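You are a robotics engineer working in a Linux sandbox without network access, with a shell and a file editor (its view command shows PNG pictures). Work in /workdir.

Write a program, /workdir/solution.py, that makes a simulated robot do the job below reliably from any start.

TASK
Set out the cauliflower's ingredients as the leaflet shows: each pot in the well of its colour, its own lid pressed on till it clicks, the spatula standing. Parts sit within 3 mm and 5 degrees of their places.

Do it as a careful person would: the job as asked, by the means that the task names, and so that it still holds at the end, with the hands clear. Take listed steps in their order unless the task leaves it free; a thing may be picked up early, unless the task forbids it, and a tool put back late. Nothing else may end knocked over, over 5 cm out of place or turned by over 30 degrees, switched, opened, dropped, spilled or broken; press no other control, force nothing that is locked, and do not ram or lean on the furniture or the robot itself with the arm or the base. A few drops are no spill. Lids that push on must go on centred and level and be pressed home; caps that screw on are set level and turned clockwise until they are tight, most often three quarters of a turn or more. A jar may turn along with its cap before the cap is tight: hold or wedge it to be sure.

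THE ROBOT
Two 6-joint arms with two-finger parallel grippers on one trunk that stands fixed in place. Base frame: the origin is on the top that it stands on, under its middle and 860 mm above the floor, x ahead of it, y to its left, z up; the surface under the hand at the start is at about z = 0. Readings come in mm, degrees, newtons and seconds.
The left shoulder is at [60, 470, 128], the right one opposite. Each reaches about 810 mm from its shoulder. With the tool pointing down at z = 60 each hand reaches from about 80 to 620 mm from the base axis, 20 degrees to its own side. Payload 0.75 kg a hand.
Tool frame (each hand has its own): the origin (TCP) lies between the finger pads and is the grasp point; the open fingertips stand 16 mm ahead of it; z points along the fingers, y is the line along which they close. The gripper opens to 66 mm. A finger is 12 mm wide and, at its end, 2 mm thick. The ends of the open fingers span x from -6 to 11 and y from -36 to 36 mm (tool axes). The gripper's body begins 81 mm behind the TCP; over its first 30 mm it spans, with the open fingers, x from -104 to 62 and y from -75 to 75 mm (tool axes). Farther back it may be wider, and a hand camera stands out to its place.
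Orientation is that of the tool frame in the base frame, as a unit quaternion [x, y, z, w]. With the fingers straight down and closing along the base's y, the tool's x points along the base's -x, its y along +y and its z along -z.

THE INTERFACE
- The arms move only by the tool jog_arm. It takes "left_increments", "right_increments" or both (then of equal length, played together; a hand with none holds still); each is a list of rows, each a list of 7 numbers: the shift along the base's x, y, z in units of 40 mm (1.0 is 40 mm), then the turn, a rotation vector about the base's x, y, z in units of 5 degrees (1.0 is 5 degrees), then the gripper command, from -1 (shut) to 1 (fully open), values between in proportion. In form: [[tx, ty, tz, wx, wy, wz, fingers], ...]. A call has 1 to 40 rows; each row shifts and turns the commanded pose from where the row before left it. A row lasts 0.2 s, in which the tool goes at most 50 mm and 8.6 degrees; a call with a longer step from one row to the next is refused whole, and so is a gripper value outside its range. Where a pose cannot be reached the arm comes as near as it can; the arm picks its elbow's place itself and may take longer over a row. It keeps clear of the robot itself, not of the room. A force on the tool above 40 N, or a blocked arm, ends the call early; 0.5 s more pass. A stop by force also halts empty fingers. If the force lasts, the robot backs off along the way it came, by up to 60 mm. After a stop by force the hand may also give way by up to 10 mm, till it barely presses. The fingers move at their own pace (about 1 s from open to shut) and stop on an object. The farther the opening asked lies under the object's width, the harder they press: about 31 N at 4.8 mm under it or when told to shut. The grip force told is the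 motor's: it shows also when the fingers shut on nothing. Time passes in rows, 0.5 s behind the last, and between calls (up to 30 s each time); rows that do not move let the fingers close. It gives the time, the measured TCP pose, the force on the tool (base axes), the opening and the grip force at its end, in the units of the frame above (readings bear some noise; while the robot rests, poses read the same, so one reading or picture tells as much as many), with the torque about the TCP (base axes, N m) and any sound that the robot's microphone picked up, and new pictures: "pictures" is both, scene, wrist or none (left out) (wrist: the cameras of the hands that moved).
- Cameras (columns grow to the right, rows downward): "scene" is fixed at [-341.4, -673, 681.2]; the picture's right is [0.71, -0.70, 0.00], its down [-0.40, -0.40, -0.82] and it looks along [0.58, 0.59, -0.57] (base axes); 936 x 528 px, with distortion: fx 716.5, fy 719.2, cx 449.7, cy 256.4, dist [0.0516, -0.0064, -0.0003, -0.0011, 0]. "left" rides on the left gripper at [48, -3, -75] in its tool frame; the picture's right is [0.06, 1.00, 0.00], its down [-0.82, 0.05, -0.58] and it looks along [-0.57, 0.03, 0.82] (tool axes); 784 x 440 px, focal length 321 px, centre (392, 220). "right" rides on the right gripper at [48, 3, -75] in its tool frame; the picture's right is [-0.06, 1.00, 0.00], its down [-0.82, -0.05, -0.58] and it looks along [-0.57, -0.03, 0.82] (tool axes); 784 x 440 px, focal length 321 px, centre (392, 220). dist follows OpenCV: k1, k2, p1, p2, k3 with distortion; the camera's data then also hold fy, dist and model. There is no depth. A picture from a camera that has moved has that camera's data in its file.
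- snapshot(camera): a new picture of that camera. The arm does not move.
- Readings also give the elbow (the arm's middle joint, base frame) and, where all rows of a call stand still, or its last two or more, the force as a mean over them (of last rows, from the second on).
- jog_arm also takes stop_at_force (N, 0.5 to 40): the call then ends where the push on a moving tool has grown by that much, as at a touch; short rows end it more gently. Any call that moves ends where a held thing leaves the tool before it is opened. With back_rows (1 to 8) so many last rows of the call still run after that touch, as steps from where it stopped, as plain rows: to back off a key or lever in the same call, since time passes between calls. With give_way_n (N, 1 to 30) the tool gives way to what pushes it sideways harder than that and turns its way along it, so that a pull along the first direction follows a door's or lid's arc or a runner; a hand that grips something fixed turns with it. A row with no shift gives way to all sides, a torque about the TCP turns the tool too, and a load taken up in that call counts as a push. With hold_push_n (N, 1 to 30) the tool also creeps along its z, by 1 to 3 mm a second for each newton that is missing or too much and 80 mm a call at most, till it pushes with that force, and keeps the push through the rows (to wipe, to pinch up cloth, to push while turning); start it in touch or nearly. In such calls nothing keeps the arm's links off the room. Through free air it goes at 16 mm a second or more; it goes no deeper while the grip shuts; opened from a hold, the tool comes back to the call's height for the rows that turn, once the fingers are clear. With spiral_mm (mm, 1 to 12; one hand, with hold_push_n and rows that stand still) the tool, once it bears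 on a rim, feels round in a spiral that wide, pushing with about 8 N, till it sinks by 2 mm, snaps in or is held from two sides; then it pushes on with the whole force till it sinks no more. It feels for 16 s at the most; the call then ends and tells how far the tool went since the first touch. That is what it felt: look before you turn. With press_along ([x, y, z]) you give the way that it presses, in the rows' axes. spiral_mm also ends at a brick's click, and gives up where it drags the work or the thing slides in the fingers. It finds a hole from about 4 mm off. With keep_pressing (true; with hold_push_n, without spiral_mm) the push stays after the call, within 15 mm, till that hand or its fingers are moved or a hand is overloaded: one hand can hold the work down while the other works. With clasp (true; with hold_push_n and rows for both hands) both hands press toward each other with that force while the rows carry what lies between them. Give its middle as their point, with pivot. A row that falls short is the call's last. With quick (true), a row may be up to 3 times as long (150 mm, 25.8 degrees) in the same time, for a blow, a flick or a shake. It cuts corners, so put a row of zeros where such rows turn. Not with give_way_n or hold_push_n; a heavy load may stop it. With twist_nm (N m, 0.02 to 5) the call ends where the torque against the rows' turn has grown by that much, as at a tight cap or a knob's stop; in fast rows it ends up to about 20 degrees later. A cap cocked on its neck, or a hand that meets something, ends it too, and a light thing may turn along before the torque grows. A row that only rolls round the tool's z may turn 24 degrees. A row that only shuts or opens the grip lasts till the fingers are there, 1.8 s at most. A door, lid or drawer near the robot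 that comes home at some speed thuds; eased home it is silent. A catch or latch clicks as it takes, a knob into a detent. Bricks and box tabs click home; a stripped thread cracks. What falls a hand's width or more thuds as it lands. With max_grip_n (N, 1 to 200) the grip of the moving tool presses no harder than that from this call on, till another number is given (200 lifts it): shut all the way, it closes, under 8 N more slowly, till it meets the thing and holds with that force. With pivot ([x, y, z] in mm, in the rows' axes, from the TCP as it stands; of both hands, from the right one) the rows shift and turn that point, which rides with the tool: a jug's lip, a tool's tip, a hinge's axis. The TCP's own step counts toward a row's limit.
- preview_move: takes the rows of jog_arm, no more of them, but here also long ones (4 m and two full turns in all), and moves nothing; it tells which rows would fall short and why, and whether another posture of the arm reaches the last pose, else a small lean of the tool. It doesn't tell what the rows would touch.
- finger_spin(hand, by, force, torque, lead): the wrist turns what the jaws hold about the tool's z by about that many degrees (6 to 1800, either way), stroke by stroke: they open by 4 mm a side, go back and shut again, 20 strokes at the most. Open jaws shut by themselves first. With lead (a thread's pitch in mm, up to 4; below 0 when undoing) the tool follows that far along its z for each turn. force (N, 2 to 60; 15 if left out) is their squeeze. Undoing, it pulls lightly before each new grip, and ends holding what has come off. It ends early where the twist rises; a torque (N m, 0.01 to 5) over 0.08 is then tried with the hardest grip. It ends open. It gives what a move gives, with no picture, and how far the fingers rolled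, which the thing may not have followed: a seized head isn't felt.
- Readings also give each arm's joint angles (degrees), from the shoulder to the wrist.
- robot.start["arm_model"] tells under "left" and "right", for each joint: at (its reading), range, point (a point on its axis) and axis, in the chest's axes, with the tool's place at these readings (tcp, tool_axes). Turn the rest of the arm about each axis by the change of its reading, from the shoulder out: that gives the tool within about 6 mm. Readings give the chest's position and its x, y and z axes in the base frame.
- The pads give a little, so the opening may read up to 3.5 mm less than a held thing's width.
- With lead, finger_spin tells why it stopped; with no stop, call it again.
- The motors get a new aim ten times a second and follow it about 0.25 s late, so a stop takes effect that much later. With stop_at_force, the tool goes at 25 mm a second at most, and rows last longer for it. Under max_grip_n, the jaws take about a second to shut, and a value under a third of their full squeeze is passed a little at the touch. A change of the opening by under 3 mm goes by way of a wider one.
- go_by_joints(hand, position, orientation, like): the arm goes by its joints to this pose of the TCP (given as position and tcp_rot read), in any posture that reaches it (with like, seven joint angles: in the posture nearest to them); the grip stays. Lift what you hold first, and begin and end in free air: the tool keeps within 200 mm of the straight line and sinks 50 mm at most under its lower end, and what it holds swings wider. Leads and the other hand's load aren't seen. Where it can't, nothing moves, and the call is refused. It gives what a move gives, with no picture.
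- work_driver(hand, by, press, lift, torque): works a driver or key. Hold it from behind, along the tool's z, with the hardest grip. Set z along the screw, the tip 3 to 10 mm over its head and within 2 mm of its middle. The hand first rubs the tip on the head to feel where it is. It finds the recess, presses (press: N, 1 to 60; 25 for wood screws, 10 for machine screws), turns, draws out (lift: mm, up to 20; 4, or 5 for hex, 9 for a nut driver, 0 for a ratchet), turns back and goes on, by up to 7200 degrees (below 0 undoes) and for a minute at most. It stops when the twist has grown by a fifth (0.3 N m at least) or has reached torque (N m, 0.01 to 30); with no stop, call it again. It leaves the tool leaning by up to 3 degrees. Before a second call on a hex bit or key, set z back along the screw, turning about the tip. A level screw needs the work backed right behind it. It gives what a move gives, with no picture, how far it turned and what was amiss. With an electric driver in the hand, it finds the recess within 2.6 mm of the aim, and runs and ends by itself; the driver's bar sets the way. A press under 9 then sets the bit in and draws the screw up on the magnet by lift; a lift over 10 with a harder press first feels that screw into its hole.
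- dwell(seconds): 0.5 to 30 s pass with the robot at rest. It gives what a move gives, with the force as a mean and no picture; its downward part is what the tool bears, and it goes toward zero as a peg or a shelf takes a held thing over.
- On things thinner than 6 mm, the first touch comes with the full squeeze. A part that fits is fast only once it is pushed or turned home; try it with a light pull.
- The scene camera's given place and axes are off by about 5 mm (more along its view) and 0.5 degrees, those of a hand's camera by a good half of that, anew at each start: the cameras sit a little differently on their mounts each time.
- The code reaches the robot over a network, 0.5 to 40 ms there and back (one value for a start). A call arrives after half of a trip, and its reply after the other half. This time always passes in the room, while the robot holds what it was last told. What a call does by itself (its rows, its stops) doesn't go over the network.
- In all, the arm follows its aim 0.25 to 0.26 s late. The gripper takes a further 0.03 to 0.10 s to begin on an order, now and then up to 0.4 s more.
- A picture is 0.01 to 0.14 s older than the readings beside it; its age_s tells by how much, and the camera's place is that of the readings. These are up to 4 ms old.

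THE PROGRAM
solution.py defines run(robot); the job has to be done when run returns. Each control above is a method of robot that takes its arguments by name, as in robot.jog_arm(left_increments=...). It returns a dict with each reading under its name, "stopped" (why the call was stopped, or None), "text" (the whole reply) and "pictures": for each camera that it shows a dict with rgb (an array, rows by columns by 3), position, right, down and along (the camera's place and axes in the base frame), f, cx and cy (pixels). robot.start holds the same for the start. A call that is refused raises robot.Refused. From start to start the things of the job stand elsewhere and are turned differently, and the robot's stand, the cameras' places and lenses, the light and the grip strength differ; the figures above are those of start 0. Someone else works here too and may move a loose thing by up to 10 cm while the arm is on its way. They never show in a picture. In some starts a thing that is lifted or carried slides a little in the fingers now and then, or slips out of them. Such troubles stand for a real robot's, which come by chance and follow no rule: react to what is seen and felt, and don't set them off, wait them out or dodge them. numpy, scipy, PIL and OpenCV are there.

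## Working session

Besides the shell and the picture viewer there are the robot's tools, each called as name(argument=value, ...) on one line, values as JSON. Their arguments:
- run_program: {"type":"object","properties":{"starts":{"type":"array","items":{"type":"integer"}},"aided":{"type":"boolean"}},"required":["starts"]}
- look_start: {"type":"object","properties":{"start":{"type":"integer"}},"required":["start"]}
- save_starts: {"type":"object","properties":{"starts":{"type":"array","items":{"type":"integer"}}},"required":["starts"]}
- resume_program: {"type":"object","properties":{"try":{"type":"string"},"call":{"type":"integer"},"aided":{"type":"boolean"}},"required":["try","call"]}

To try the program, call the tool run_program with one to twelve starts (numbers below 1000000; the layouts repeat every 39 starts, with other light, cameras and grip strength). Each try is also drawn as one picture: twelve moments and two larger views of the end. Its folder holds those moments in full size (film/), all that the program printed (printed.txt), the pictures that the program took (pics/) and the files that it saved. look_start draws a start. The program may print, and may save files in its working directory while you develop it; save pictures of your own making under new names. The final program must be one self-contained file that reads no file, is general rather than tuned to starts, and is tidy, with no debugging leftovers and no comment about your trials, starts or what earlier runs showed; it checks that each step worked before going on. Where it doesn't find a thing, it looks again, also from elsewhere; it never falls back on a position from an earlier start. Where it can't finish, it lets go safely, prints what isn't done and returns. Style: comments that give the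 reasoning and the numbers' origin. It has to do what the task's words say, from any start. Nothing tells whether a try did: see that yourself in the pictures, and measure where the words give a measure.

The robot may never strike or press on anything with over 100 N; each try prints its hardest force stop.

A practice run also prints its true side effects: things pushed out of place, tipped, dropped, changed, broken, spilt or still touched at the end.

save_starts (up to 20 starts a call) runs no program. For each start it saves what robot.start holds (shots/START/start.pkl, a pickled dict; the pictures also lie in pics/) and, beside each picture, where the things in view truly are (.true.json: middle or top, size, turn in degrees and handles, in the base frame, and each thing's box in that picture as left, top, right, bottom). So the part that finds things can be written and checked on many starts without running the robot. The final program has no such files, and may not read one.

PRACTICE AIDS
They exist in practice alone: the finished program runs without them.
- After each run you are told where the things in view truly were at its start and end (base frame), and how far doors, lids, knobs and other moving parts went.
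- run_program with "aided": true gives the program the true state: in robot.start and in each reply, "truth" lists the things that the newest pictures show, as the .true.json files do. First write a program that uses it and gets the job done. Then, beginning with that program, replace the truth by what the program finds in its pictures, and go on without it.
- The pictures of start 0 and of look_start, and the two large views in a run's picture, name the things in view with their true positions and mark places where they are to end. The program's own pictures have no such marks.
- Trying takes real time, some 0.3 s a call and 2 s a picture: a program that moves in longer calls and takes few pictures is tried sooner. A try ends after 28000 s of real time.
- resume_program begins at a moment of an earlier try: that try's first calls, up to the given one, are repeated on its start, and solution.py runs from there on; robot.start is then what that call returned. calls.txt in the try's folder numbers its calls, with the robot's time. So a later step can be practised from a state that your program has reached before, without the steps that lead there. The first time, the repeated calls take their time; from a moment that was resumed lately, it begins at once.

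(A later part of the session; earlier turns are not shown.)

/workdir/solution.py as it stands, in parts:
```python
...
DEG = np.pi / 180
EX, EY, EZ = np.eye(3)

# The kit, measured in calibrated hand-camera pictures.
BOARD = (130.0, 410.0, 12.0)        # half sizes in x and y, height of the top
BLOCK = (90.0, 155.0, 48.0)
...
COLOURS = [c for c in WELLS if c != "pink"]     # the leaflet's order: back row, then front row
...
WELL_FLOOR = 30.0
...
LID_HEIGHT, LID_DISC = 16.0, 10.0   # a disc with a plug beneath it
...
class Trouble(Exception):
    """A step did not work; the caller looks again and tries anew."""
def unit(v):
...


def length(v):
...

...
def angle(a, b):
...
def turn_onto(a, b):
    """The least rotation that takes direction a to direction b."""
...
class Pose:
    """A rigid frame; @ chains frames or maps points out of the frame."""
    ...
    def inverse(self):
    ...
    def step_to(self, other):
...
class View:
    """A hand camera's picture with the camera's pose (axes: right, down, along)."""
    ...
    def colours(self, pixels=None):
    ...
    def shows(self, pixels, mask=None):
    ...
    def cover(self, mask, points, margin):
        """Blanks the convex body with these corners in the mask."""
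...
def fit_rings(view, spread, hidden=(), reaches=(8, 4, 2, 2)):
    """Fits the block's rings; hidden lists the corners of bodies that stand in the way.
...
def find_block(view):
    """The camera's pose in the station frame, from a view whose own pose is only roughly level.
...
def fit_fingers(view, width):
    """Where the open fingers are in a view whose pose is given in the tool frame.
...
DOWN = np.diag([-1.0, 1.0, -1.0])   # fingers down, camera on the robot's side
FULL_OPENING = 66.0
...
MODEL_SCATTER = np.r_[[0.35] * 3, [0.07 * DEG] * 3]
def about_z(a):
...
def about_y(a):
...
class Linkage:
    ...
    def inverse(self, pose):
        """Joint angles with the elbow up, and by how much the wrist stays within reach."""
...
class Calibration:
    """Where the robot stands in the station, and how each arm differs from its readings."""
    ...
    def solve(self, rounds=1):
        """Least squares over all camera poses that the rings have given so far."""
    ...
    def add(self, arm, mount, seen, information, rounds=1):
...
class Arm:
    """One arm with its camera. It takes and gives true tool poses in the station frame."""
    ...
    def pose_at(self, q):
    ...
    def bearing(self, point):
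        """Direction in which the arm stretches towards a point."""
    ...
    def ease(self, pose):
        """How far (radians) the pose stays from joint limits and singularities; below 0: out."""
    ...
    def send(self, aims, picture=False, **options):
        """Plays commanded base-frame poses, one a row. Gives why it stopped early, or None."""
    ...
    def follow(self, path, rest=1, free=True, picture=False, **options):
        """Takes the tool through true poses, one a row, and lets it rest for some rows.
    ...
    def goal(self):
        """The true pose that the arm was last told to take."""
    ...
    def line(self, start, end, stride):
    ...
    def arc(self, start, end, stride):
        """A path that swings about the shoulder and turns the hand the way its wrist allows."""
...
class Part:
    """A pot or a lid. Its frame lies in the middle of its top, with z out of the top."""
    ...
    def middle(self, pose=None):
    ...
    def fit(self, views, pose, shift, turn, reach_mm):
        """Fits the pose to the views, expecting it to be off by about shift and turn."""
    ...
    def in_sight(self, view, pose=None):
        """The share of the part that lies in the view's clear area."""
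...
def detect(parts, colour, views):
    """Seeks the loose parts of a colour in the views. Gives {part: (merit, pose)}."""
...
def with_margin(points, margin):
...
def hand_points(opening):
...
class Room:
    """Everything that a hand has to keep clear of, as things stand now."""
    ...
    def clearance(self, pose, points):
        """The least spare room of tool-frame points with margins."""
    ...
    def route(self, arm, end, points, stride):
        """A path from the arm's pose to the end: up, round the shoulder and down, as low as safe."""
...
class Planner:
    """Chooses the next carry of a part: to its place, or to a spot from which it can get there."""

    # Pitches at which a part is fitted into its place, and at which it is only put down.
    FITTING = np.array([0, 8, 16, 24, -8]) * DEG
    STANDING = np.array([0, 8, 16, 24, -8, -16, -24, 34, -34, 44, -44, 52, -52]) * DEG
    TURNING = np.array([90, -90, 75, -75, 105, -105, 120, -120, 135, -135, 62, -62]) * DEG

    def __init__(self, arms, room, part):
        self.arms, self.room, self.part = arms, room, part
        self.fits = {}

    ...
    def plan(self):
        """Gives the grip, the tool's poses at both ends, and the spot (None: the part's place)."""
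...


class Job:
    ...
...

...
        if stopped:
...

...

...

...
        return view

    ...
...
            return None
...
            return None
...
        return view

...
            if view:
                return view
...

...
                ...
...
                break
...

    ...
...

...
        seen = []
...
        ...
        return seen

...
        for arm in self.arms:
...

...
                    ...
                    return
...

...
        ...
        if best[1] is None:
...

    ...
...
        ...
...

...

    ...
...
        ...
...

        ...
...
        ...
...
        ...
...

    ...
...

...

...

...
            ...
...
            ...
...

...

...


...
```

```bash
cd /workdir/src; ls; cat > 60_job.py <<'E'
# --------------------------------------------------------------------------------------- job


def hand_pose(position, heading, pitch=0.0):
    """A tool pose that faces along a heading; a positive pitch points the fingers ahead."""
    return Pose(position, about_z(heading) @ about_y(-pitch) @ DOWN)


class Job:
    def __init__(self, robot):
        self.robot = robot
        self.calibration = Calibration()
        self.arms = [Arm(robot, side, self.calibration) for side in ("left", "right")]
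        self.pots = {colour: Part("pot", colour) for colour in COLOURS}
        self.lids = {colour: Part("lid", colour) for colour in COLOURS}
        self.parts = [*self.pots.values(), *self.lids.values()]
        self.grip = None        # the hold on the part that is being carried
        self.working = None     # the arm that is out over the table

    # ---- getting about

    def room(self, *without):
        return Room(self.calibration, self.parts, without + ((self.grip.part,) if self.grip else ()))

    def load_points(self, arm):
        points = hand_points(arm.width if self.grip else max(arm.width, arm.opening))
        if self.grip and self.grip.arm is arm:
            points = np.vstack([points, with_margin(self.grip.held @ self.grip.part.shape, 1)])
        return points

    def parking(self, arm):
        """High up and straight ahead of the arm's own shoulder, out of the other's way."""
        shoulder = arm.linkage.shoulder
        return self.calibration.base @ hand_pose([shoulder[0] + 220, 0.9 * shoulder[1], 330], 0)

    def moved(self, stopped):
        if stopped:
            raise Trouble(f"the move was stopped: {stopped}")

    def travel(self, arm, end, picture=True):
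        if self.working not in (None, arm):
            other = self.working
            self.travel(other, self.parking(other), picture=False)
        self.working = arm
        arm.local = np.zeros(6)
        path = self.room().route(arm, end, self.load_points(arm), 22 if self.grip else 34)
        self.moved(arm.follow(path, rest=2 if picture else 0, picture=picture))

    def approach(self, arm, goal, picture=True):
        """Comes down on a pose, so that every joint ends on the same side of its friction."""
        aside = about_z(arm.bearing(goal.p)) @ np.array([0, 0.008 * length(goal.p - arm.shoulder), 10])
        path = arm.line(arm.pose, goal + aside, 12) + [goal + aside, goal + 5 * EZ, goal]
        self.moved(arm.follow(path, rest=2, picture=picture))
        note("approach", arm.pose.step_to(goal) / [1, 1, 1, DEG, DEG, DEG])  #dbg

    def look(self, arm):
        """The hand camera's view, its pose made exact on whatever rings it shows."""
        view = arm.view()
        hidden = [p.pose @ p.shape for p in self.parts if p.pose is not None
                  and not (self.grip and p is self.grip.part)]
        if self.grip:
            hidden.append(arm.pose_at(arm.q) @ self.grip.held @ self.grip.part.shape)
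        view.pose, information, count = fit_rings(view, 1.5 * MODEL_SCATTER, hidden, (6, 3, 2))
        if count > 2.5:
            self.calibration.add(arm, view.mount, view.pose, information)
        arm.local = arm.pose_at(arm.q).step_to(view.pose @ view.mount.inverse())
        keep_view(self, arm, view, count)  #dbg
        return view

    # ---- calibration

    def sight_block(self, arm):
        """Takes a picture with an arm that is not calibrated yet, and learns from the rings."""
        calibration, view = self.calibration, arm.view()
        first = not any(s[0] is arm for s in calibration.sightings)
        seen = find_block(view)
        if seen is None and first:
            return None
        if not calibration.sightings:
            turn = seen.R @ view.pose.R.T
            yaw = about_z(np.arctan2(turn[1, 0], turn[0, 0]))
            calibration.base = Pose((seen.p - yaw @ view.pose.p) * [1, 1, 0], yaw)
        view.pose = seen or view.pose
        view.pose, information, count = fit_rings(view, [6] * 3 + [2 * DEG] * 3, reaches=(14, 8, 4, 2, 2))
        keep_view(self, arm, view, count)  #dbg
        if count < 3:
            return None
        calibration.add(arm, view.mount, view.pose, information, rounds=3)
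        return view

    def find_station(self, arm):
        """Looks for the block from high up, where nothing can be in the way."""
        side = np.sign(arm.linkage.shoulder[1])
        for x, y, heading, pitch in ((230, 130, 0, -8), (190, 200, -25, 0), (300, 100, 0, -8),
                                     (200, 100, -45, 0), (260, 280, 0, -10), (170, 140, 0, -12)):
            end = self.calibration.base @ hand_pose([x, side * y, 290], side * heading * DEG, pitch * DEG)
            self.moved(arm.follow(arm.arc(arm.pose, end, 34), rest=2, picture=True))
            view = self.sight_block(arm)
            if view:
                return view
        raise Trouble("the block is not to be seen")

    def calibrate(self, arm):
        """Finds the arm's errors, its camera's colour cast, and its fingers in the picture."""
        self.working = arm
        views, side = [self.find_station(arm)], np.sign(arm.linkage.shoulder[1])
        # Postures that differ in every joint: x, y, z, heading, pitch.
        for x, y, z, heading, pitch in ((-60, 20, 215, -25, 14), (-25, 120, 190, -80, 10),
                                        (-10, 60, 170, 15, 0), (-110, 40, 140, -20, 28),
                                        (-70, 130, 130, -50, 0), (0, 90, 230, -10, -8),
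                                        (-90, 90, 200, -40, 12), (-40, 150, 220, -60, 8)):
            end = hand_pose([x, side * y, z], side * heading * DEG, pitch * DEG)
            for _ in range(12):
                if arm.ease(end) < 2 * DEG:
                    end = end + 15 * unit((arm.shoulder - end.p) * [1, 1, 0])
            self.travel(arm, end)
            views.append(self.sight_block(arm))
            if sum(v is not None for v in views) == 6:
                break
        views = [v for v in views if v]
        if len(views) < 4:
            raise Trouble("too few sights of the block to calibrate on")
        arm.balance[:] = np.exp(np.median([c for c in map(colour_cast, views) if c is not None], 0))
        # In the mean of the pictures the fingers stay sharp and the background evens out.
        picture = dict(rgb=np.mean([v.rgb for v in views], 0), f=views[0].focal,
                       cx=views[0].centre[0], cy=views[0].centre[1])
        mount = views[-1].mount
        place = fit_fingers(View(picture, mount, arm.balance), arm.width)
        if place is None:
            raise Trouble("the fingers are not to be made out")
        arm.camera_shift = place - mount.p
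        self.calibration.sightings = [(a, q, m + arm.camera_shift * (a is arm), *rest)
                                      for a, q, m, *rest in self.calibration.sightings]
        self.calibration.solve(3)
        note("calibrated", arm.side, len(views), arm.camera_shift, arm.balance, arm.figures[:8] / DEG)  #dbg
        return views

    # ---- finding things

    def overviews(self, arm):
        """High poses from which the arm's camera covers its side of the table."""
        side = np.sign(arm.linkage.shoulder[1])
        poses = [hand_pose([x, side * y, z], side * heading * DEG, pitch * DEG) for x, y, z, heading, pitch in (
            (-110, 260, 290, 0, -14), (60, 310, 300, 0, -8), (50, 150, 270, 0, 0),
            (-130, 110, 270, -20, -12), (-20, 230, 290, -90, -5), (-20, 330, 290, 30, -5),
            (90, 230, 300, -60, 0), (-150, 330, 290, 0, -22))]
        for k, pose in enumerate(poses):
            for _ in range(15):
                if arm.ease(poses[k]) < 2 * DEG:
                    poses[k] = poses[k] + 15 * unit((arm.shoulder - pose.p) * [1, 1, 0]) + -4 * EZ
        return [pose for pose in poses if arm.ease(pose) > 0]

    def register(self, views, colours=COLOURS):
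        """Notes where the views show loose parts of these colours. Gives those that they show."""
        seen = []
        for colour in colours:
            if not (self.pots[colour].placed and self.lids[colour].placed):
                for part, (merit, pose) in detect(self.parts, colour, views).items():
                    note("found", part.name, merit, part.middle(pose), pose.axis)  #dbg
                    if merit > 0.55 or part.pose is None:
                        part.pose = pose
                        part.sightings = [v for v in views if part.in_sight(v) > 0.7][-3:]
                        seen.append(part)
        return seen

    def survey(self):
        """Calibrates each arm and has it look over its side."""
        for arm in self.arms:
            high = arm.pose + EZ * max(0, 300 - arm.pose.p[2])
            self.moved(arm.follow(arm.line(arm.pose, high, 34) + arm.arc(high, self.parking(arm), 34), rest=0))
        views = []
        for arm in self.arms:
            self.calibrate(arm)
            for pose in self.overviews(arm)[:4]:
                self.travel(arm, pose)
                views.append(self.look(arm))
            self.travel(arm, self.parking(arm), picture=False)
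            self.working = None
        self.register(views)

    def search(self, part):
        """Looks over the whole table for a part, on the side where it was last seen first."""
        last = part.pose.p if part.pose is not None else EY * (300 if part.kind == "pot" else -300)
        part.pose = None
        for arm in sorted(self.arms, key=lambda a: length(a.shoulder - last)):
            views = []
            for pose in sorted(self.overviews(arm), key=lambda p: length(p.p - last)):
                self.travel(arm, pose)
                views = views[-2:] + [self.look(arm)]
                if part in self.register(views, [part.colour]):
                    return
        raise Trouble(f"the {part.name} is not to be found")

    def viewpoint(self, point, swing=0.0, arms=None):
        """An arm and a clear pose from which its camera sees a point from near, between the fingers."""
        room, points, best = self.room(), hand_points(FULL_OPENING), (np.inf, None, None)
        for arm in arms or self.arms:
            for turn in np.array([0, 30, -30, 60, -60, 90, -90]) * DEG:
                for pitch in np.array([0, 15, 30, -12]) * DEG:
                    for distance in (175, 215, 270):
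                        cost = (abs(turn - swing) + 1.5 * abs(pitch) + (distance - 175) / 100
                                + length(point - arm.shoulder) / 400 + 0.3 * (arm is not self.working))
                        if cost >= best[0]:
                            continue
                        hand = hand_pose(point, arm.bearing(point) + turn, pitch)
                        # The point lies on the camera's ray that passes just beyond the fingertips.
                        hand = hand + hand.R @ (distance * unit(np.array([0.42, 0, -0.9])) - [48, 0, -75])
                        if arm.ease(hand) > 2 * DEG and room.clearance(hand, points) > 8:
                            best = (cost, arm, hand)
        if best[1] is None:
            raise Trouble("no arm can get a look at that place")
        return best[1:]

    def look_at(self, point, swing=0.0):
        arm, hand = self.viewpoint(point, swing)
        arm.opening = FULL_OPENING
        self.travel(arm, hand)
        return self.look(arm)

    def locate(self, part):
        """Brings the part's pose up to date from near, wherever it has got to."""
        swings = iter(np.array([0, 60, -60, 30, -30, 0]) * DEG)
        for swing in swings:
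            if part.pose is None:
                self.search(part)
            view = self.look_at(part.middle(), swing)
            refit = part.fit([view], part.pose, 4, 0.1, 4)
            if part.merit([view], refit) > 0.6 and length(refit.p - part.pose.p) < 8:
                views = part.sightings[-3:] + [view]
            else:
                views = [view]
            merit, pose = detect(self.parts, part.colour, views).get(part, (0, None))
            if merit < 0.5 and len(views) > 1:
                merit, pose = part.merit(views, refit), refit
            note("locate", part.name, merit, len(views), pose and (part.middle(pose), pose.axis))  #dbg
            if merit < 0.45:
                part.pose, part.sightings = None, []
                continue
            part.pose, part.sightings = pose, views
            self.keep_track(view, part)
            # A part that does not stand flat is seen from two sides before it is believed.
            if merit > 0.6 and (pose.axis[2] > 0.999 or (swing and len(views) > 1)):
                return
        if part.pose is None:
            raise Trouble(f"the {part.name} cannot be made out")

    def keep_track(self, view, but):
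        """Notices other loose parts that are no longer where they were."""
        gone = {p.colour for p in self.parts
                if p is not but and not p.placed and p.pose is not None and p.in_sight(view) > 0.9
                and length(p.pose.p - but.pose.p) < 160
                and p.merit([view], p.fit([view], p.pose, 3, 0.05, 3)) < 0.35}
        self.register([view], gone - {but.colour})

    # ---- carrying

    def pick(self, grip, hand):
        arm, part = grip.arm, grip.part

        def at_part():
            """The planned hold, turned and shifted with what is now known of the part."""
            axis = (hand @ grip.held).axis
            return Pose(part.pose.p, turn_onto(axis, part.pose.axis) @ (hand @ grip.held).R) @ grip.held.inverse()

        room, points = self.room(part), hand_points(FULL_OPENING)
        back = -unit(hand.axis - 0.5 * EZ)
        height = next((h for h in (45, 35, 28) if arm.ease(hand + h * back) > 0
                       and room.clearance(hand + h * back, points) > 3), 22)
        arm.opening = grip.opening
        self.travel(arm, hand + height * back)
        view = self.look(arm)
        views = part.sightings[-2:] + [view]
        flat = part.pose.axis[2] > 0.999
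        pose = part.fit(views, part.pose, np.array([3, 3, 0.4 if flat else 3]), 1e-3 if flat else 0.06, 3)
        if flat:
            pose = part.fit([view], pose, np.array([2, 2, 0.1]), 1e-3, 1)
        merit = part.merit([view], pose)
        note("hover", part.name, merit, pose.p - part.pose.p, pose.axis)  #dbg
        if merit < 0.4:
            raise Trouble(f"the {part.name} is no longer where it was")
        part.pose = pose
        hand = at_part()
        self.moved(arm.follow(arm.line(arm.pose, hand + 20 * back, 14) + [hand + 20 * back], rest=1))
        self.moved(arm.follow(arm.line(arm.pose, hand, 8), rest=1, free=False))
        miss = arm.pose.step_to(hand)
        note("at grasp", miss / [1, 1, 1, DEG, DEG, DEG], arm.force)  #dbg
        if length(miss[:3]) > 4:
            self.moved(arm.follow(arm.line(arm.pose, hand + height * back, 12)))
            raise Trouble(f"the fingers did not get down round the {part.name}")
        if length(miss[:3]) > 1.2:
            self.moved(arm.follow([hand], rest=0))
            self.moved(arm.follow([hand], rest=1))
            note("at grasp", arm.pose.step_to(hand) / [1, 1, 1, DEG, DEG, DEG], arm.force)  #dbg
        self.set_fingers(arm, 0.0)
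        note("gripped", arm.width, arm.reply[arm.side + "_gripper_force"], arm.pose.step_to(hand)[:3])  #dbg
        if not -5 < arm.width - 2 * part.radius < 2:
            self.let_go(arm, grip.opening, back)
            raise Trouble(f"the fingers did not close on the {part.name}")
        grip.held = arm.pose.inverse() @ part.pose
        self.grip = grip

    def set_fingers(self, arm, opening):
        arm.opening = opening
        self.moved(arm.send([arm.aim] * 3))

    def let_go(self, arm, opening, back=EZ, picture=False):
        self.set_fingers(arm, opening)
        self.grip = None
        clear = arm.pose + 30 * back
        self.moved(arm.follow(arm.line(arm.pose, clear, 10), rest=2 * picture, picture=picture))

    def measure_hold(self, view, shift=4.0, turn=0.2):
        """Measures how the part sits in the fingers now."""
        grip = self.grip
        hand = view.pose @ view.mount.inverse()
        pose = grip.part.fit([view], hand @ grip.held, shift, turn, 1.2 * shift)
        merit = grip.part.merit([view], pose)
        held = hand.inverse() @ pose
        note("hold", merit, held.p, held.axis, "moved", held.p - grip.held.p, angle(held.axis, grip.held.axis) / DEG, grip.arm.width)  #dbg
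        if merit > 0.35:
            grip.held = held
        return merit > 0.35

    def hand_for(self, pose, like):
        """The tool pose that brings the held part to a pose, turned about its axis as in like."""
        now = like @ self.grip.held
        return Pose(pose.p, turn_onto(now.axis, pose.axis) @ now.R) @ self.grip.held.inverse()

    def align(self, pose, like, tolerance, refresh=None):
        """Brings the held part to a pose in free air, judging its foot by the camera."""
        arm, foot = self.grip.arm, -self.grip.part.height * EZ
        for _ in range(5):
            self.approach(arm, self.hand_for(pose, like))
            self.measure_hold(self.look(arm), 2.0, 0.1)
            now = arm.pose @ self.grip.held
            miss = pose @ foot - now @ foot
            note("align", miss, angle(now.axis, pose.axis) / DEG, arm.local[:3])  #dbg
            if length(miss[:2]) < tolerance and angle(now.axis, pose.axis) < 2 * DEG:
                return

    def fit_in(self, like):
        """Lowers the held part into its place."""
        grip, arm, part = self.grip, self.grip.arm, self.grip.part
        depth = BLOCK[2] - WELL_FLOOR if part.kind == "pot" else LID_HEIGHT - LID_DISC
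        home = part.home
        self.travel(arm, self.hand_for(home + (depth + 28) * EZ, like))
        view = self.look(arm)
        self.measure_hold(view)
        if part.kind == "lid":
            pot = self.pots[part.colour]
            view.cover(view.clear, arm.pose @ grip.held @ part.shape, 3)
            pose = pot.fit([view], pot.pose, np.array([0.7, 0.7, 0.3]), 0.005, 1.5)
            note("pot under lid", pot.merit([view], pose), pose.p - pot.home.p, pot.pose.p - pot.home.p)  #dbg
            home = home + (pose.p - pot.home.p) * [1, 1, 0]
        self.align(home + (depth + 4) * EZ, like, 0.5)
        start = arm.pose
        for k in range(1, 10 if part.kind == "pot" else 16):  #exp
            self.moved(arm.follow([start + -k * 4 * EZ], rest=0, free=False))  #exp
            now = arm.pose @ grip.held  #exp
            note("down", k * 4, now.p - home.p, now.axis[:2] / DEG, arm.force, arm.reply[arm.side + "_wrist_torque"], (arm.q - arm.aim_q) / DEG, [l for l in arm.heard.split("\n") if "click" in l or "sound" in l])  #exp
            if "click" in arm.heard: break  #exp
        self.measure_hold(self.look(arm), 2.0, 0.1)
        note("seated", (arm.pose @ grip.held).p - part.home.p)  #dbg
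        self.moved(arm.follow([arm.pose + -1 * EZ], rest=1, free=False))
        self.let_go(arm, 2 * part.radius + 12, picture=True)
        view = self.look(arm)
        part.pose = part.fit([view], part.home, 1.5, 0.03, 2)
        note("placed", part.name, part.merit([view], part.pose), part.pose.p - part.home.p, part.pose.axis[:2] / DEG)  #dbg
        part.placed = True

    def put_down(self, pose, like):
        """Sets the held part down on a free spot."""
        arm, part = self.grip.arm, self.grip.part
        self.travel(arm, self.hand_for(pose + 20 * EZ, like))
        self.measure_hold(self.look(arm))
        hand = self.hand_for(pose, like)
        self.moved(arm.follow(arm.line(arm.pose, hand + 8 * EZ, 8), rest=1))
        self.moved(arm.follow(arm.line(arm.pose, hand + -3 * EZ, 4), rest=1, free=False))
        note("put down", arm.pose.step_to(hand)[:3], arm.force)  #dbg
        part.pose, part.sightings = pose, []
        self.let_go(arm, self.grip.opening, -unit(hand.axis - 0.5 * EZ))

    def carry(self, part):
        """One carry: to the part's place if the hand can do that, else a stage on the way."""
        self.locate(part)
        grip, hand, end, spot = Planner(self.arms, self.room(part), part).plan()
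        note("plan", part.name, grip.arm.side, grip.pitch / DEG, hand.p, hand.axis, end.p, end.axis, spot and spot.p)  #dbg
        self.pick(grip, hand)
        if spot is None:
            self.fit_in(end)
        else:
            self.put_down(spot, end)


E
cat > 90_run.py <<'E'
def run(robot):
    job = Job(robot)
    job.survey()
    for part in [job.pots[c] for c in ("blue", "orange", "red")] + [job.lids[c] for c in ("blue", "red", "orange")]:
        for _ in range(3):
            if not part.placed:
                job.carry(part)
    job.look_at(np.array([85, -370, 110.]))
    job.look_at(np.array([85, -370, 110.]), 1.5)
E
cat > ../dev/dbg.py <<'E'


import pickle, time, traceback
np.set_printoptions(precision=2, suppress=True, linewidth=400)
_LOG = open("notes.txt", "w"); _VIEWS = open("views.pkl", "wb"); _STATE = dict(calls=0, t=0, truth={})
def _fmt(a):
    if isinstance(a, (float, np.floating)): return "%.2f" % a
    if isinstance(a, tuple): return " ".join(map(_fmt, a))
    return " ".join(str(a).split())
def note(*a):
    print("[%d %.0fs]" % (_STATE["calls"], _STATE["t"]), *map(_fmt, a), file=_LOG, flush=True)
def keep_view(job, arm, view, count):
    _STATE["job"] = job
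    pickle.dump(dict(call=_STATE["calls"], side=arm.side, pose=(view.pose.p, view.pose.R), mount=(view.mount.p, view.mount.R), width=arm.width, balance=arm.balance.copy(), count=count,
        png=cv2.imencode(".png", arm.reply["pictures"][arm.side]["rgb"])[1], truth=arm.reply.get("truth"), base=(job.calibration.base.p, job.calibration.base.R),
        held=job.grip and (job.grip.part.name, job.grip.held.p, job.grip.held.R),
        parts={p.name: (p.pose.p, p.pose.R, p.placed) for p in job.parts if p.pose is not None}), _VIEWS); _VIEWS.flush()
class _Spy:
    def __init__(s, robot): s._r = robot; s.start = robot.start; s.Refused = robot.Refused
    def __getattr__(s, n):
        def f(*a, **k):
            r = getattr(s._r, n)(*a, **k); _STATE["calls"] += 1; _STATE["t"] = r.get("time", _STATE["t"])
            odd = [l for l in r["text"].split("\n") if not l.startswith(("time", "left_", "right_", "chest", "left joints", "right joints", "pictures", "truth"))]
            if odd: note("  >>", n, odd)
            return r
        return f
_run = run
def run(robot):
    t = time.time(); c = time.process_time()
    try: _run(_Spy(robot))
    except Exception: note(traceback.format_exc()); print(traceback.format_exc()[-600:])
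    note("end", "real %.0f cpu %.0f" % (time.time() - t, time.process_time() - c))
E
cat > ../build.sh <<'E'
#!/bin/bash
# build.sh: development build; build.sh final: strips the lines marked #dbg
cd /workdir
if [ "$1" = final ]; then cat src/*.py | grep -v '#dbg$' > solution.py; else cat src/*.py dev/dbg.py > solution.py; fi
python3 -m py_compile solution.py && wc -l solution.py
E
chmod +x ../build.sh; ../build.sh
```

```text
10_base.py
20_vision.py
30_arm.py
40_parts.py
50_plan.py
1510 solution.py
```

run_program(starts=[0,27], aided=true)

```text
start 0: the program ran to its end; ended at 115 s after 46 calls; force stops 0; side effects: pot salt is still touched; picture: runs/006_start0/film.png
truly, at the start (base frame, mm): orange parmesan pot middle [326.0, 204.0, 32.0], turned 95.0 degrees; yellow butter pot middle [419.0, 200.0, 26.0], turned 125.0 degrees; teal oil pot middle [117.0, 351.0, 20.0], turned 101.0 degrees; purple garlic pot middle [378.0, 352.0, 32.0], turned 17.0 degrees; blue salt pot middle [248.0, 223.0, 32.0], turned 101.0 degrees; red pepper pot middle [189.0, 326.0, 32.0], turned -166.0 degrees; green herbs pot middle [105.0, 207.0, 17.0], turned 87.0 degrees; pink mini spatula middle [355.0, -370.0, 75.0], turned -90.0 degrees; orange parmesan lid middle [256.0, -210.0, 20.0], turned 162.0 degrees; yellow butter lid middle [114.0, -197.0, 8.0], turned -152.0 degrees; teal oil lid middle [206.0, -285.0, 20.0], turned 178.0 degrees; purple garlic lid middle [423.0, -147.0, 8.0], turned 124.0 degrees; blue salt lid middle [353.0, -297.0, 20.0], turned 73.0 degrees; red pepper lid middle [101.0, -311.0, 8.0], turned -86.0 degrees; green herbs lid middle [148.0, -88.0, 20.0], turned -177.0 degrees; small mixing bowl middle [375.0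, -535.0, 39.0], turned -90.0 degrees
truly, at the end (base frame, mm): orange parmesan pot middle [326.0, 204.0, 32.0], turned 95.0 degrees; yellow butter pot middle [419.0, 200.0, 26.0], turned 125.0 degrees; teal oil pot middle [117.0, 351.0, 20.0], turned 101.0 degrees; purple garlic pot middle [378.0, 352.0, 32.0], turned 17.0 degrees; blue salt pot middle [236.0, 59.0, 68.0], turned 87.0 degrees; red pepper pot middle [189.0, 326.0, 32.0], turned -166.0 degrees; green herbs pot middle [105.0, 207.0, 17.0], turned 87.0 degrees; pink mini spatula middle [355.0, -370.0, 75.0], turned -90.0 degrees; orange parmesan lid middle [256.0, -210.0, 20.0], turned 162.0 degrees; yellow butter lid middle [114.0, -197.0, 8.0], turned -152.0 degrees; teal oil lid middle [206.0, -285.0, 20.0], turned 178.0 degrees; purple garlic lid middle [423.0, -147.0, 8.0], turned 124.0 degrees; blue salt lid middle [353.0, -297.0, 20.0], turned 73.0 degrees; red pepper lid middle [101.0, -311.0, 8.0], turned -86.0 degrees; green herbs lid middle [148.0, -88.0, 20.0], turned -177.0 degrees; walnut prep block middle [270.0, 0.0, 30.0], turned -90.0 degrees
^
  File "solution.py", line 1465, in carry
    self.fit_in(end)
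    ~~~~~~~~~~~^^^^^
  File "solution.py", line 1437, in fit_in
    self.measure_hold(self.look(arm), 2.0, 0.1)
                      ~~~~~~~~~^^^^^
  File "solution.py", line 1133, in look
    view = arm.view()
  File "solution.py", line 635, in view
    self.read(self.robot.snapshot(camera=self.side))
    ~~~~~~~~~^^^^^^^^^^^^^^^^^^^^^^^^^^^^^^^^^^^^^^^
  File "solution.py", line 482, in read
    self.reading = Pose(reply[self.side + "_position"],
                        ~~~~~^^^^^^^^^^^^^^^^^^^^^^^^^
KeyError: 'left_position'

start 27: the program ran to its end; ended at 94 s after 30 calls; force stops 0; side effects: none; picture: runs/006_start27/film.png
truly, at the start (base frame, mm): orange parmesan pot middle [435.0, 287.0, 20.0], turned 160.0 degrees; yellow butter pot middle [347.0, 368.0, 32.0], turned -180.0 degrees; teal oil pot middle [162.0, 377.0, 32.0], turned -105.0 degrees; purple garlic pot middle [441.0, 220.0, 17.0], turned 93.0 degrees; blue salt pot middle [159.0, 259.0, 32.0], turned -139.0 degrees; red pepper pot middle [267.0, 329.0, 32.0], turned -120.0 degrees; green herbs pot middle [334.0, 245.0, 32.0], turned -26.0 degrees; pink mini spatula middle [355.0, -370.0, 75.0], turned -90.0 degrees; orange parmesan lid middle [444.0, -315.0, 8.0], turned -110.0 degrees; yellow butter lid middle [308.0, -386.0, 20.0], turned 12.0 degrees; teal oil lid middle [176.0, -364.0, 20.0], turned 139.0 degrees; purple garlic lid middle [203.0, -229.0, 20.0], turned 169.0 degrees; blue salt lid middle [289.0, -290.0, 20.0], turned -149.0 degrees; red pepper lid middle [101.0, -300.0, 8.0], turned -37.0 degrees; green herbs lid middle [104.0, -174.0, 8.0], turned -57.0 degrees; small mixing bowl middle [375.0, -535.0, 39.0], turned -90.0 degrees
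truly, at the end (base frame, mm): orange parmesan pot middle [435.0, 287.0, 20.0], turned 160.0 degrees; yellow butter pot middle [347.0, 368.0, 32.0], turned -180.0 degrees; teal oil pot middle [162.0, 377.0, 32.0], turned -105.0 degrees; purple garlic pot middle [441.0, 220.0, 17.0], turned 93.0 degrees; blue salt pot middle [160.0, 258.0, 32.0], turned -146.0 degrees; green herbs pot middle [334.0, 245.0, 32.0], turned -26.0 degrees; pink mini spatula middle [355.0, -370.0, 75.0], turned -90.0 degrees; orange parmesan lid middle [444.0, -315.0, 8.0], turned -110.0 degrees; yellow butter lid middle [308.0, -386.0, 20.0], turned 12.0 degrees; teal oil lid middle [176.0, -364.0, 20.0], turned 139.0 degrees; purple garlic lid middle [203.0, -229.0, 20.0], turned 169.0 degrees; blue salt lid middle [289.0, -290.0, 20.0], turned -149.0 degrees; red pepper lid middle [101.0, -300.0, 8.0], turned -37.0 degrees; green herbs lid middle [104.0, -174.0, 8.0], turned -57.0 degrees; walnut prep block middle [270.0, 0.0, 30.0], turned -90.0 degrees; ingredient board middle [270.0, 0.0, 17.0], turned -90.0 degrees
n.py", line 1421, in fit_in
    self.travel(arm, self.hand_for(home + (depth + 28) * EZ, like))
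    ~~~~~~~~~~~^^^^^^^^^^^^^^^^^^^^^^^^^^^^^^^^^^^^^^^^^^^^^^^^^^^^
  File "solution.py", line 1122, in travel
    self.moved(arm.follow(path, rest=2 if picture else 0, picture=picture))
    ~~~~~~~~~~^^^^^^^^^^^^^^^^^^^^^^^^^^^^^^^^^^^^^^^^^^^^^^^^^^^^^^^^^^^^^
  File "solution.py", line 1113, in moved
    raise Trouble(f"the move was stopped: {stopped}")
<run_path>.Trouble: the move was stopped: stopped in row 9 (left hand): the held thing left the tool; the commanded pose is now the measured one
```

```bash
cd /workdir && wc -l src/*.py dev/*.py && cat runs/006_start0/notes.txt | tail -40
```

```text
   122 src/10_base.py
   237 src/20_vision.py
   286 src/30_arm.py
   191 src/40_parts.py
   239 src/50_plan.py
   394 src/60_job.py
     9 src/90_run.py
    13 dev/a1.py
    16 dev/a2.py
    19 dev/a3.py
    77 dev/a4.py
    25 dev/a5.py
    41 dev/a6.py
    30 dev/a7.py
    53 dev/a8.py
    33 dev/base0.py
    32 dev/dbg.py
    25 dev/e1.py
    31 dev/e2.py
    26 dev/kin.py
    27 dev/t1.py
    39 dev/t2.py
    25 dev/t3.py
    10 dev/util.py
  2000 total
[24 75s] found green pot 0.70 [-151.31 351.76 28.18] [-0.03 -0.25 0.97]
[24 75s] found green lid 0.89 [-122.01 -88.02 19.84] [-0. -0. 1.]
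[24 75s] found red pot 0.58 [-80.75 325.96 31.76] [-0. -0. 1.]
[24 75s] found red lid 0.42 [-170.37 -313.31 9.63] [0.23 0.37 0.9 ]
[24 75s] found blue lid 0.91 [ 82.88 -297.02 19.85] [-0. -0. 1.]
[24 75s] found blue pot 0.84 [-11.62 221.57 22.17] [-0.35 0.03 0.94]
[25 84s] locate blue pot 0.49 1 [-17.81 210.24 26.09] [-0.09 0.52 0.85]
[26 88s] locate blue pot 0.63 1 [-22.07 223.28 31.72] [ 0. -0. 1.]
[26 88s] plan blue pot left 0.00 [-19.95 221.16 49.72] [-0. 0. -1.] [-38.5 72.4 68. ] [-0. 0. -1.] None
[27 91s] hover blue pot 0.64 [ 0.37 -0.36 -0.1 ] [0. 0. 1.]
[29 94s] at grasp [-0.6 0.08 0.05 -0.17 -0.04 -0.11] [-0.2 0.2 1.1]
[30 96s] gripped 42.80 30.40 [0.72 0.27 1.08]
[31 99s] hold 0.54 [ 4.45 0.23 -7.42] [-0.09 -0.03 -1. ] moved [ 1.76 -0.48 -4.36] 5.42 42.80
[32 101s] approach [ 0.29 -0.67 1.59 0.06 -0.06 0.03]
[32 101s] hold 0.49 [ 5.39 0.5 -7.93] [-0.08 -0.02 -1. ] moved [ 0.94 0.27 -0.5 ] 0.44 42.80
[32 101s] align [ 0.76 -1.25 1.1 ] 0.52 [-0.13 -0.03 0.05]
[33 103s] approach [-1.9 -1.14 -2.29 -0.01 0.1 -0.19]
[33 103s] hold 0.39 [ 5.51 0.05 -8.49] [-0.09 -0.04 -1. ] moved [ 0.12 -0.45 -0.57] 0.92 42.80
[33 103s] align [-1.72 -1.76 -2.7 ] 0.96 [-0.12 0.07 -0.1 ]
[34 105s] approach [ 0.89 0.43 0.06 0.19 -0. 0.43]
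[34 105s] hold 0.43 [ 6.45 -0.06 -9.69] [-0.13 -0.05 -0.99] moved [ 0.94 -0.11 -1.2 ] 2.12 42.80
[34 105s] align [ 1.34 -1.64 -1.13] 1.92 [ 0.14 -0.09 -0.01]
[35 106s] approach [-0.16 0.47 -0.91 0.01 0.11 -0.07]
[35 106s] hold 0.46 [ 7.13 0.45 -11.68] [-0.18 -0.04 -0.98] moved [ 0.68 0.51 -1.99] 3.24 42.80
[35 106s] align [ 1.49 -2.32 -2.92] 3.16 [-0.06 -0.05 0.06]
[36 108s] approach [-0.29 0.63 -2.72 0.15 0.11 -0.14]
[36 108s] hold 0.34 [ 7.93 0.96 -14.06] [-0.2 -0.04 -0.98] moved [ 0.8 0.51 -2.38] 1.22 42.80
[36 108s] align [-0.35 0.52 -2.42] 0.18 [-0.02 0.13 -0.18]
[37 109s] down 4 [ 0.24 -0.39 24.4 ] [-0.24 0.38] [-1.88 4.31 15.7 ] [0.2, 0.11, -0.04] [ 0.02 -0.45 -0.14 -0.04 0.33 -0.02] []
[38 110s] down 8 [ 0.52 -1.33 24.33] [-0.45 0.91] [-2.67 6.11 16.6 ] [0.28, 0.0, 0.01] [ 0.02 -0.9 -0.25 -0. 0.32 -0.05] []
[39 111s] down 12 [ 1.01 -2.96 23.95] [-0.67 1.45] [-2.78 5.41 20.5 ] [0.34, -0.07, 0.04] [ 0.04 -1.21 -0.5 0.04 0.3 -0.12] []
[40 111s] down 16 [ 1.54 -4.34 23.49] [-1.03 1.95] [-2.37 5.91 21.2 ] [0.4, -0.16, 0.04] [ 0.11 -1.57 -0.64 -0.15 0.19 0.13] []
[41 112s] down 20 [ 1.91 -5.86 22.59] [-1.18 2.59] [-1.98 4.71 22.6 ] [0.37, -0.19, 0.03] [ 0.09 -1.9 -0.72 0.04 -0.04 -0.06] []
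[42 113s] down 24 [ 2.45 -6.64 22.36] [-1.31 2.8 ] [-4.66 8.52 29.1 ] [0.34, -0.24, 0.09] [ 0.08 -2.2 -1.04 -0.01 0.34 -0.04] []
[43 113s] down 28 [ 2.37 -7.14 21.53] [-1.44 3.03] [-3.56 9.12 29.9 ] [0.34, -0.19, 0.06] [ 0.13 -2.56 -1.16 -0.08 0.54 0.15] []
[44 114s] down 32 [ 2.95 -7.81 19.47] [-1.6 3.41] [-4.46 9.92 31.7 ] [0.43, -0.28, 0.08] [ 0.09 -2.82 -1.14 -0.06 0.37 0.07] []
[45 115s] down 36 [ 3.06 -8.7 18.14] [-1.73 3.63] [-4.44 13.82 36.5 ] [0.44, -0.14, 0.09] [ 0.14 -3.07 -1.31 -0.11 0.54 0.14] []
[46 115s] >> snapshot ['taken']
[46 115s] Traceback (most recent call last): File "solution.py", line 1508, in run try: _run(_Spy(robot)) ~~~~^^^^^^^^^^^^^ File "solution.py", line 1476, in run job.carry(part) ~~~~~~~~~^^^^^^ File "solution.py", line 1465, in carry self.fit_in(end) ~~~~~~~~~~~^^^^^ File "solution.py", line 1437, in fit_in self.measure_hold(self.look(arm), 2.0, 0.1) ~~~~~~~~~^^^^^ File "solution.py", line 1133, in look view = arm.view() File "solution.py", line 635, in view self.read(self.robot.snapshot(camera=self.side)) ~~~~~~~~~^^^^^^^^^^^^^^^^^^^^^^^^^^^^^^^^^^^^^^^ File "solution.py", line 482, in read self.reading = Pose(reply[self.side + "_position"], ~~~~~^^^^^^^^^^^^^^^^^^^^^^^^^ KeyError: 'left_position'
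[46 115s] end real 282 cpu 10
```

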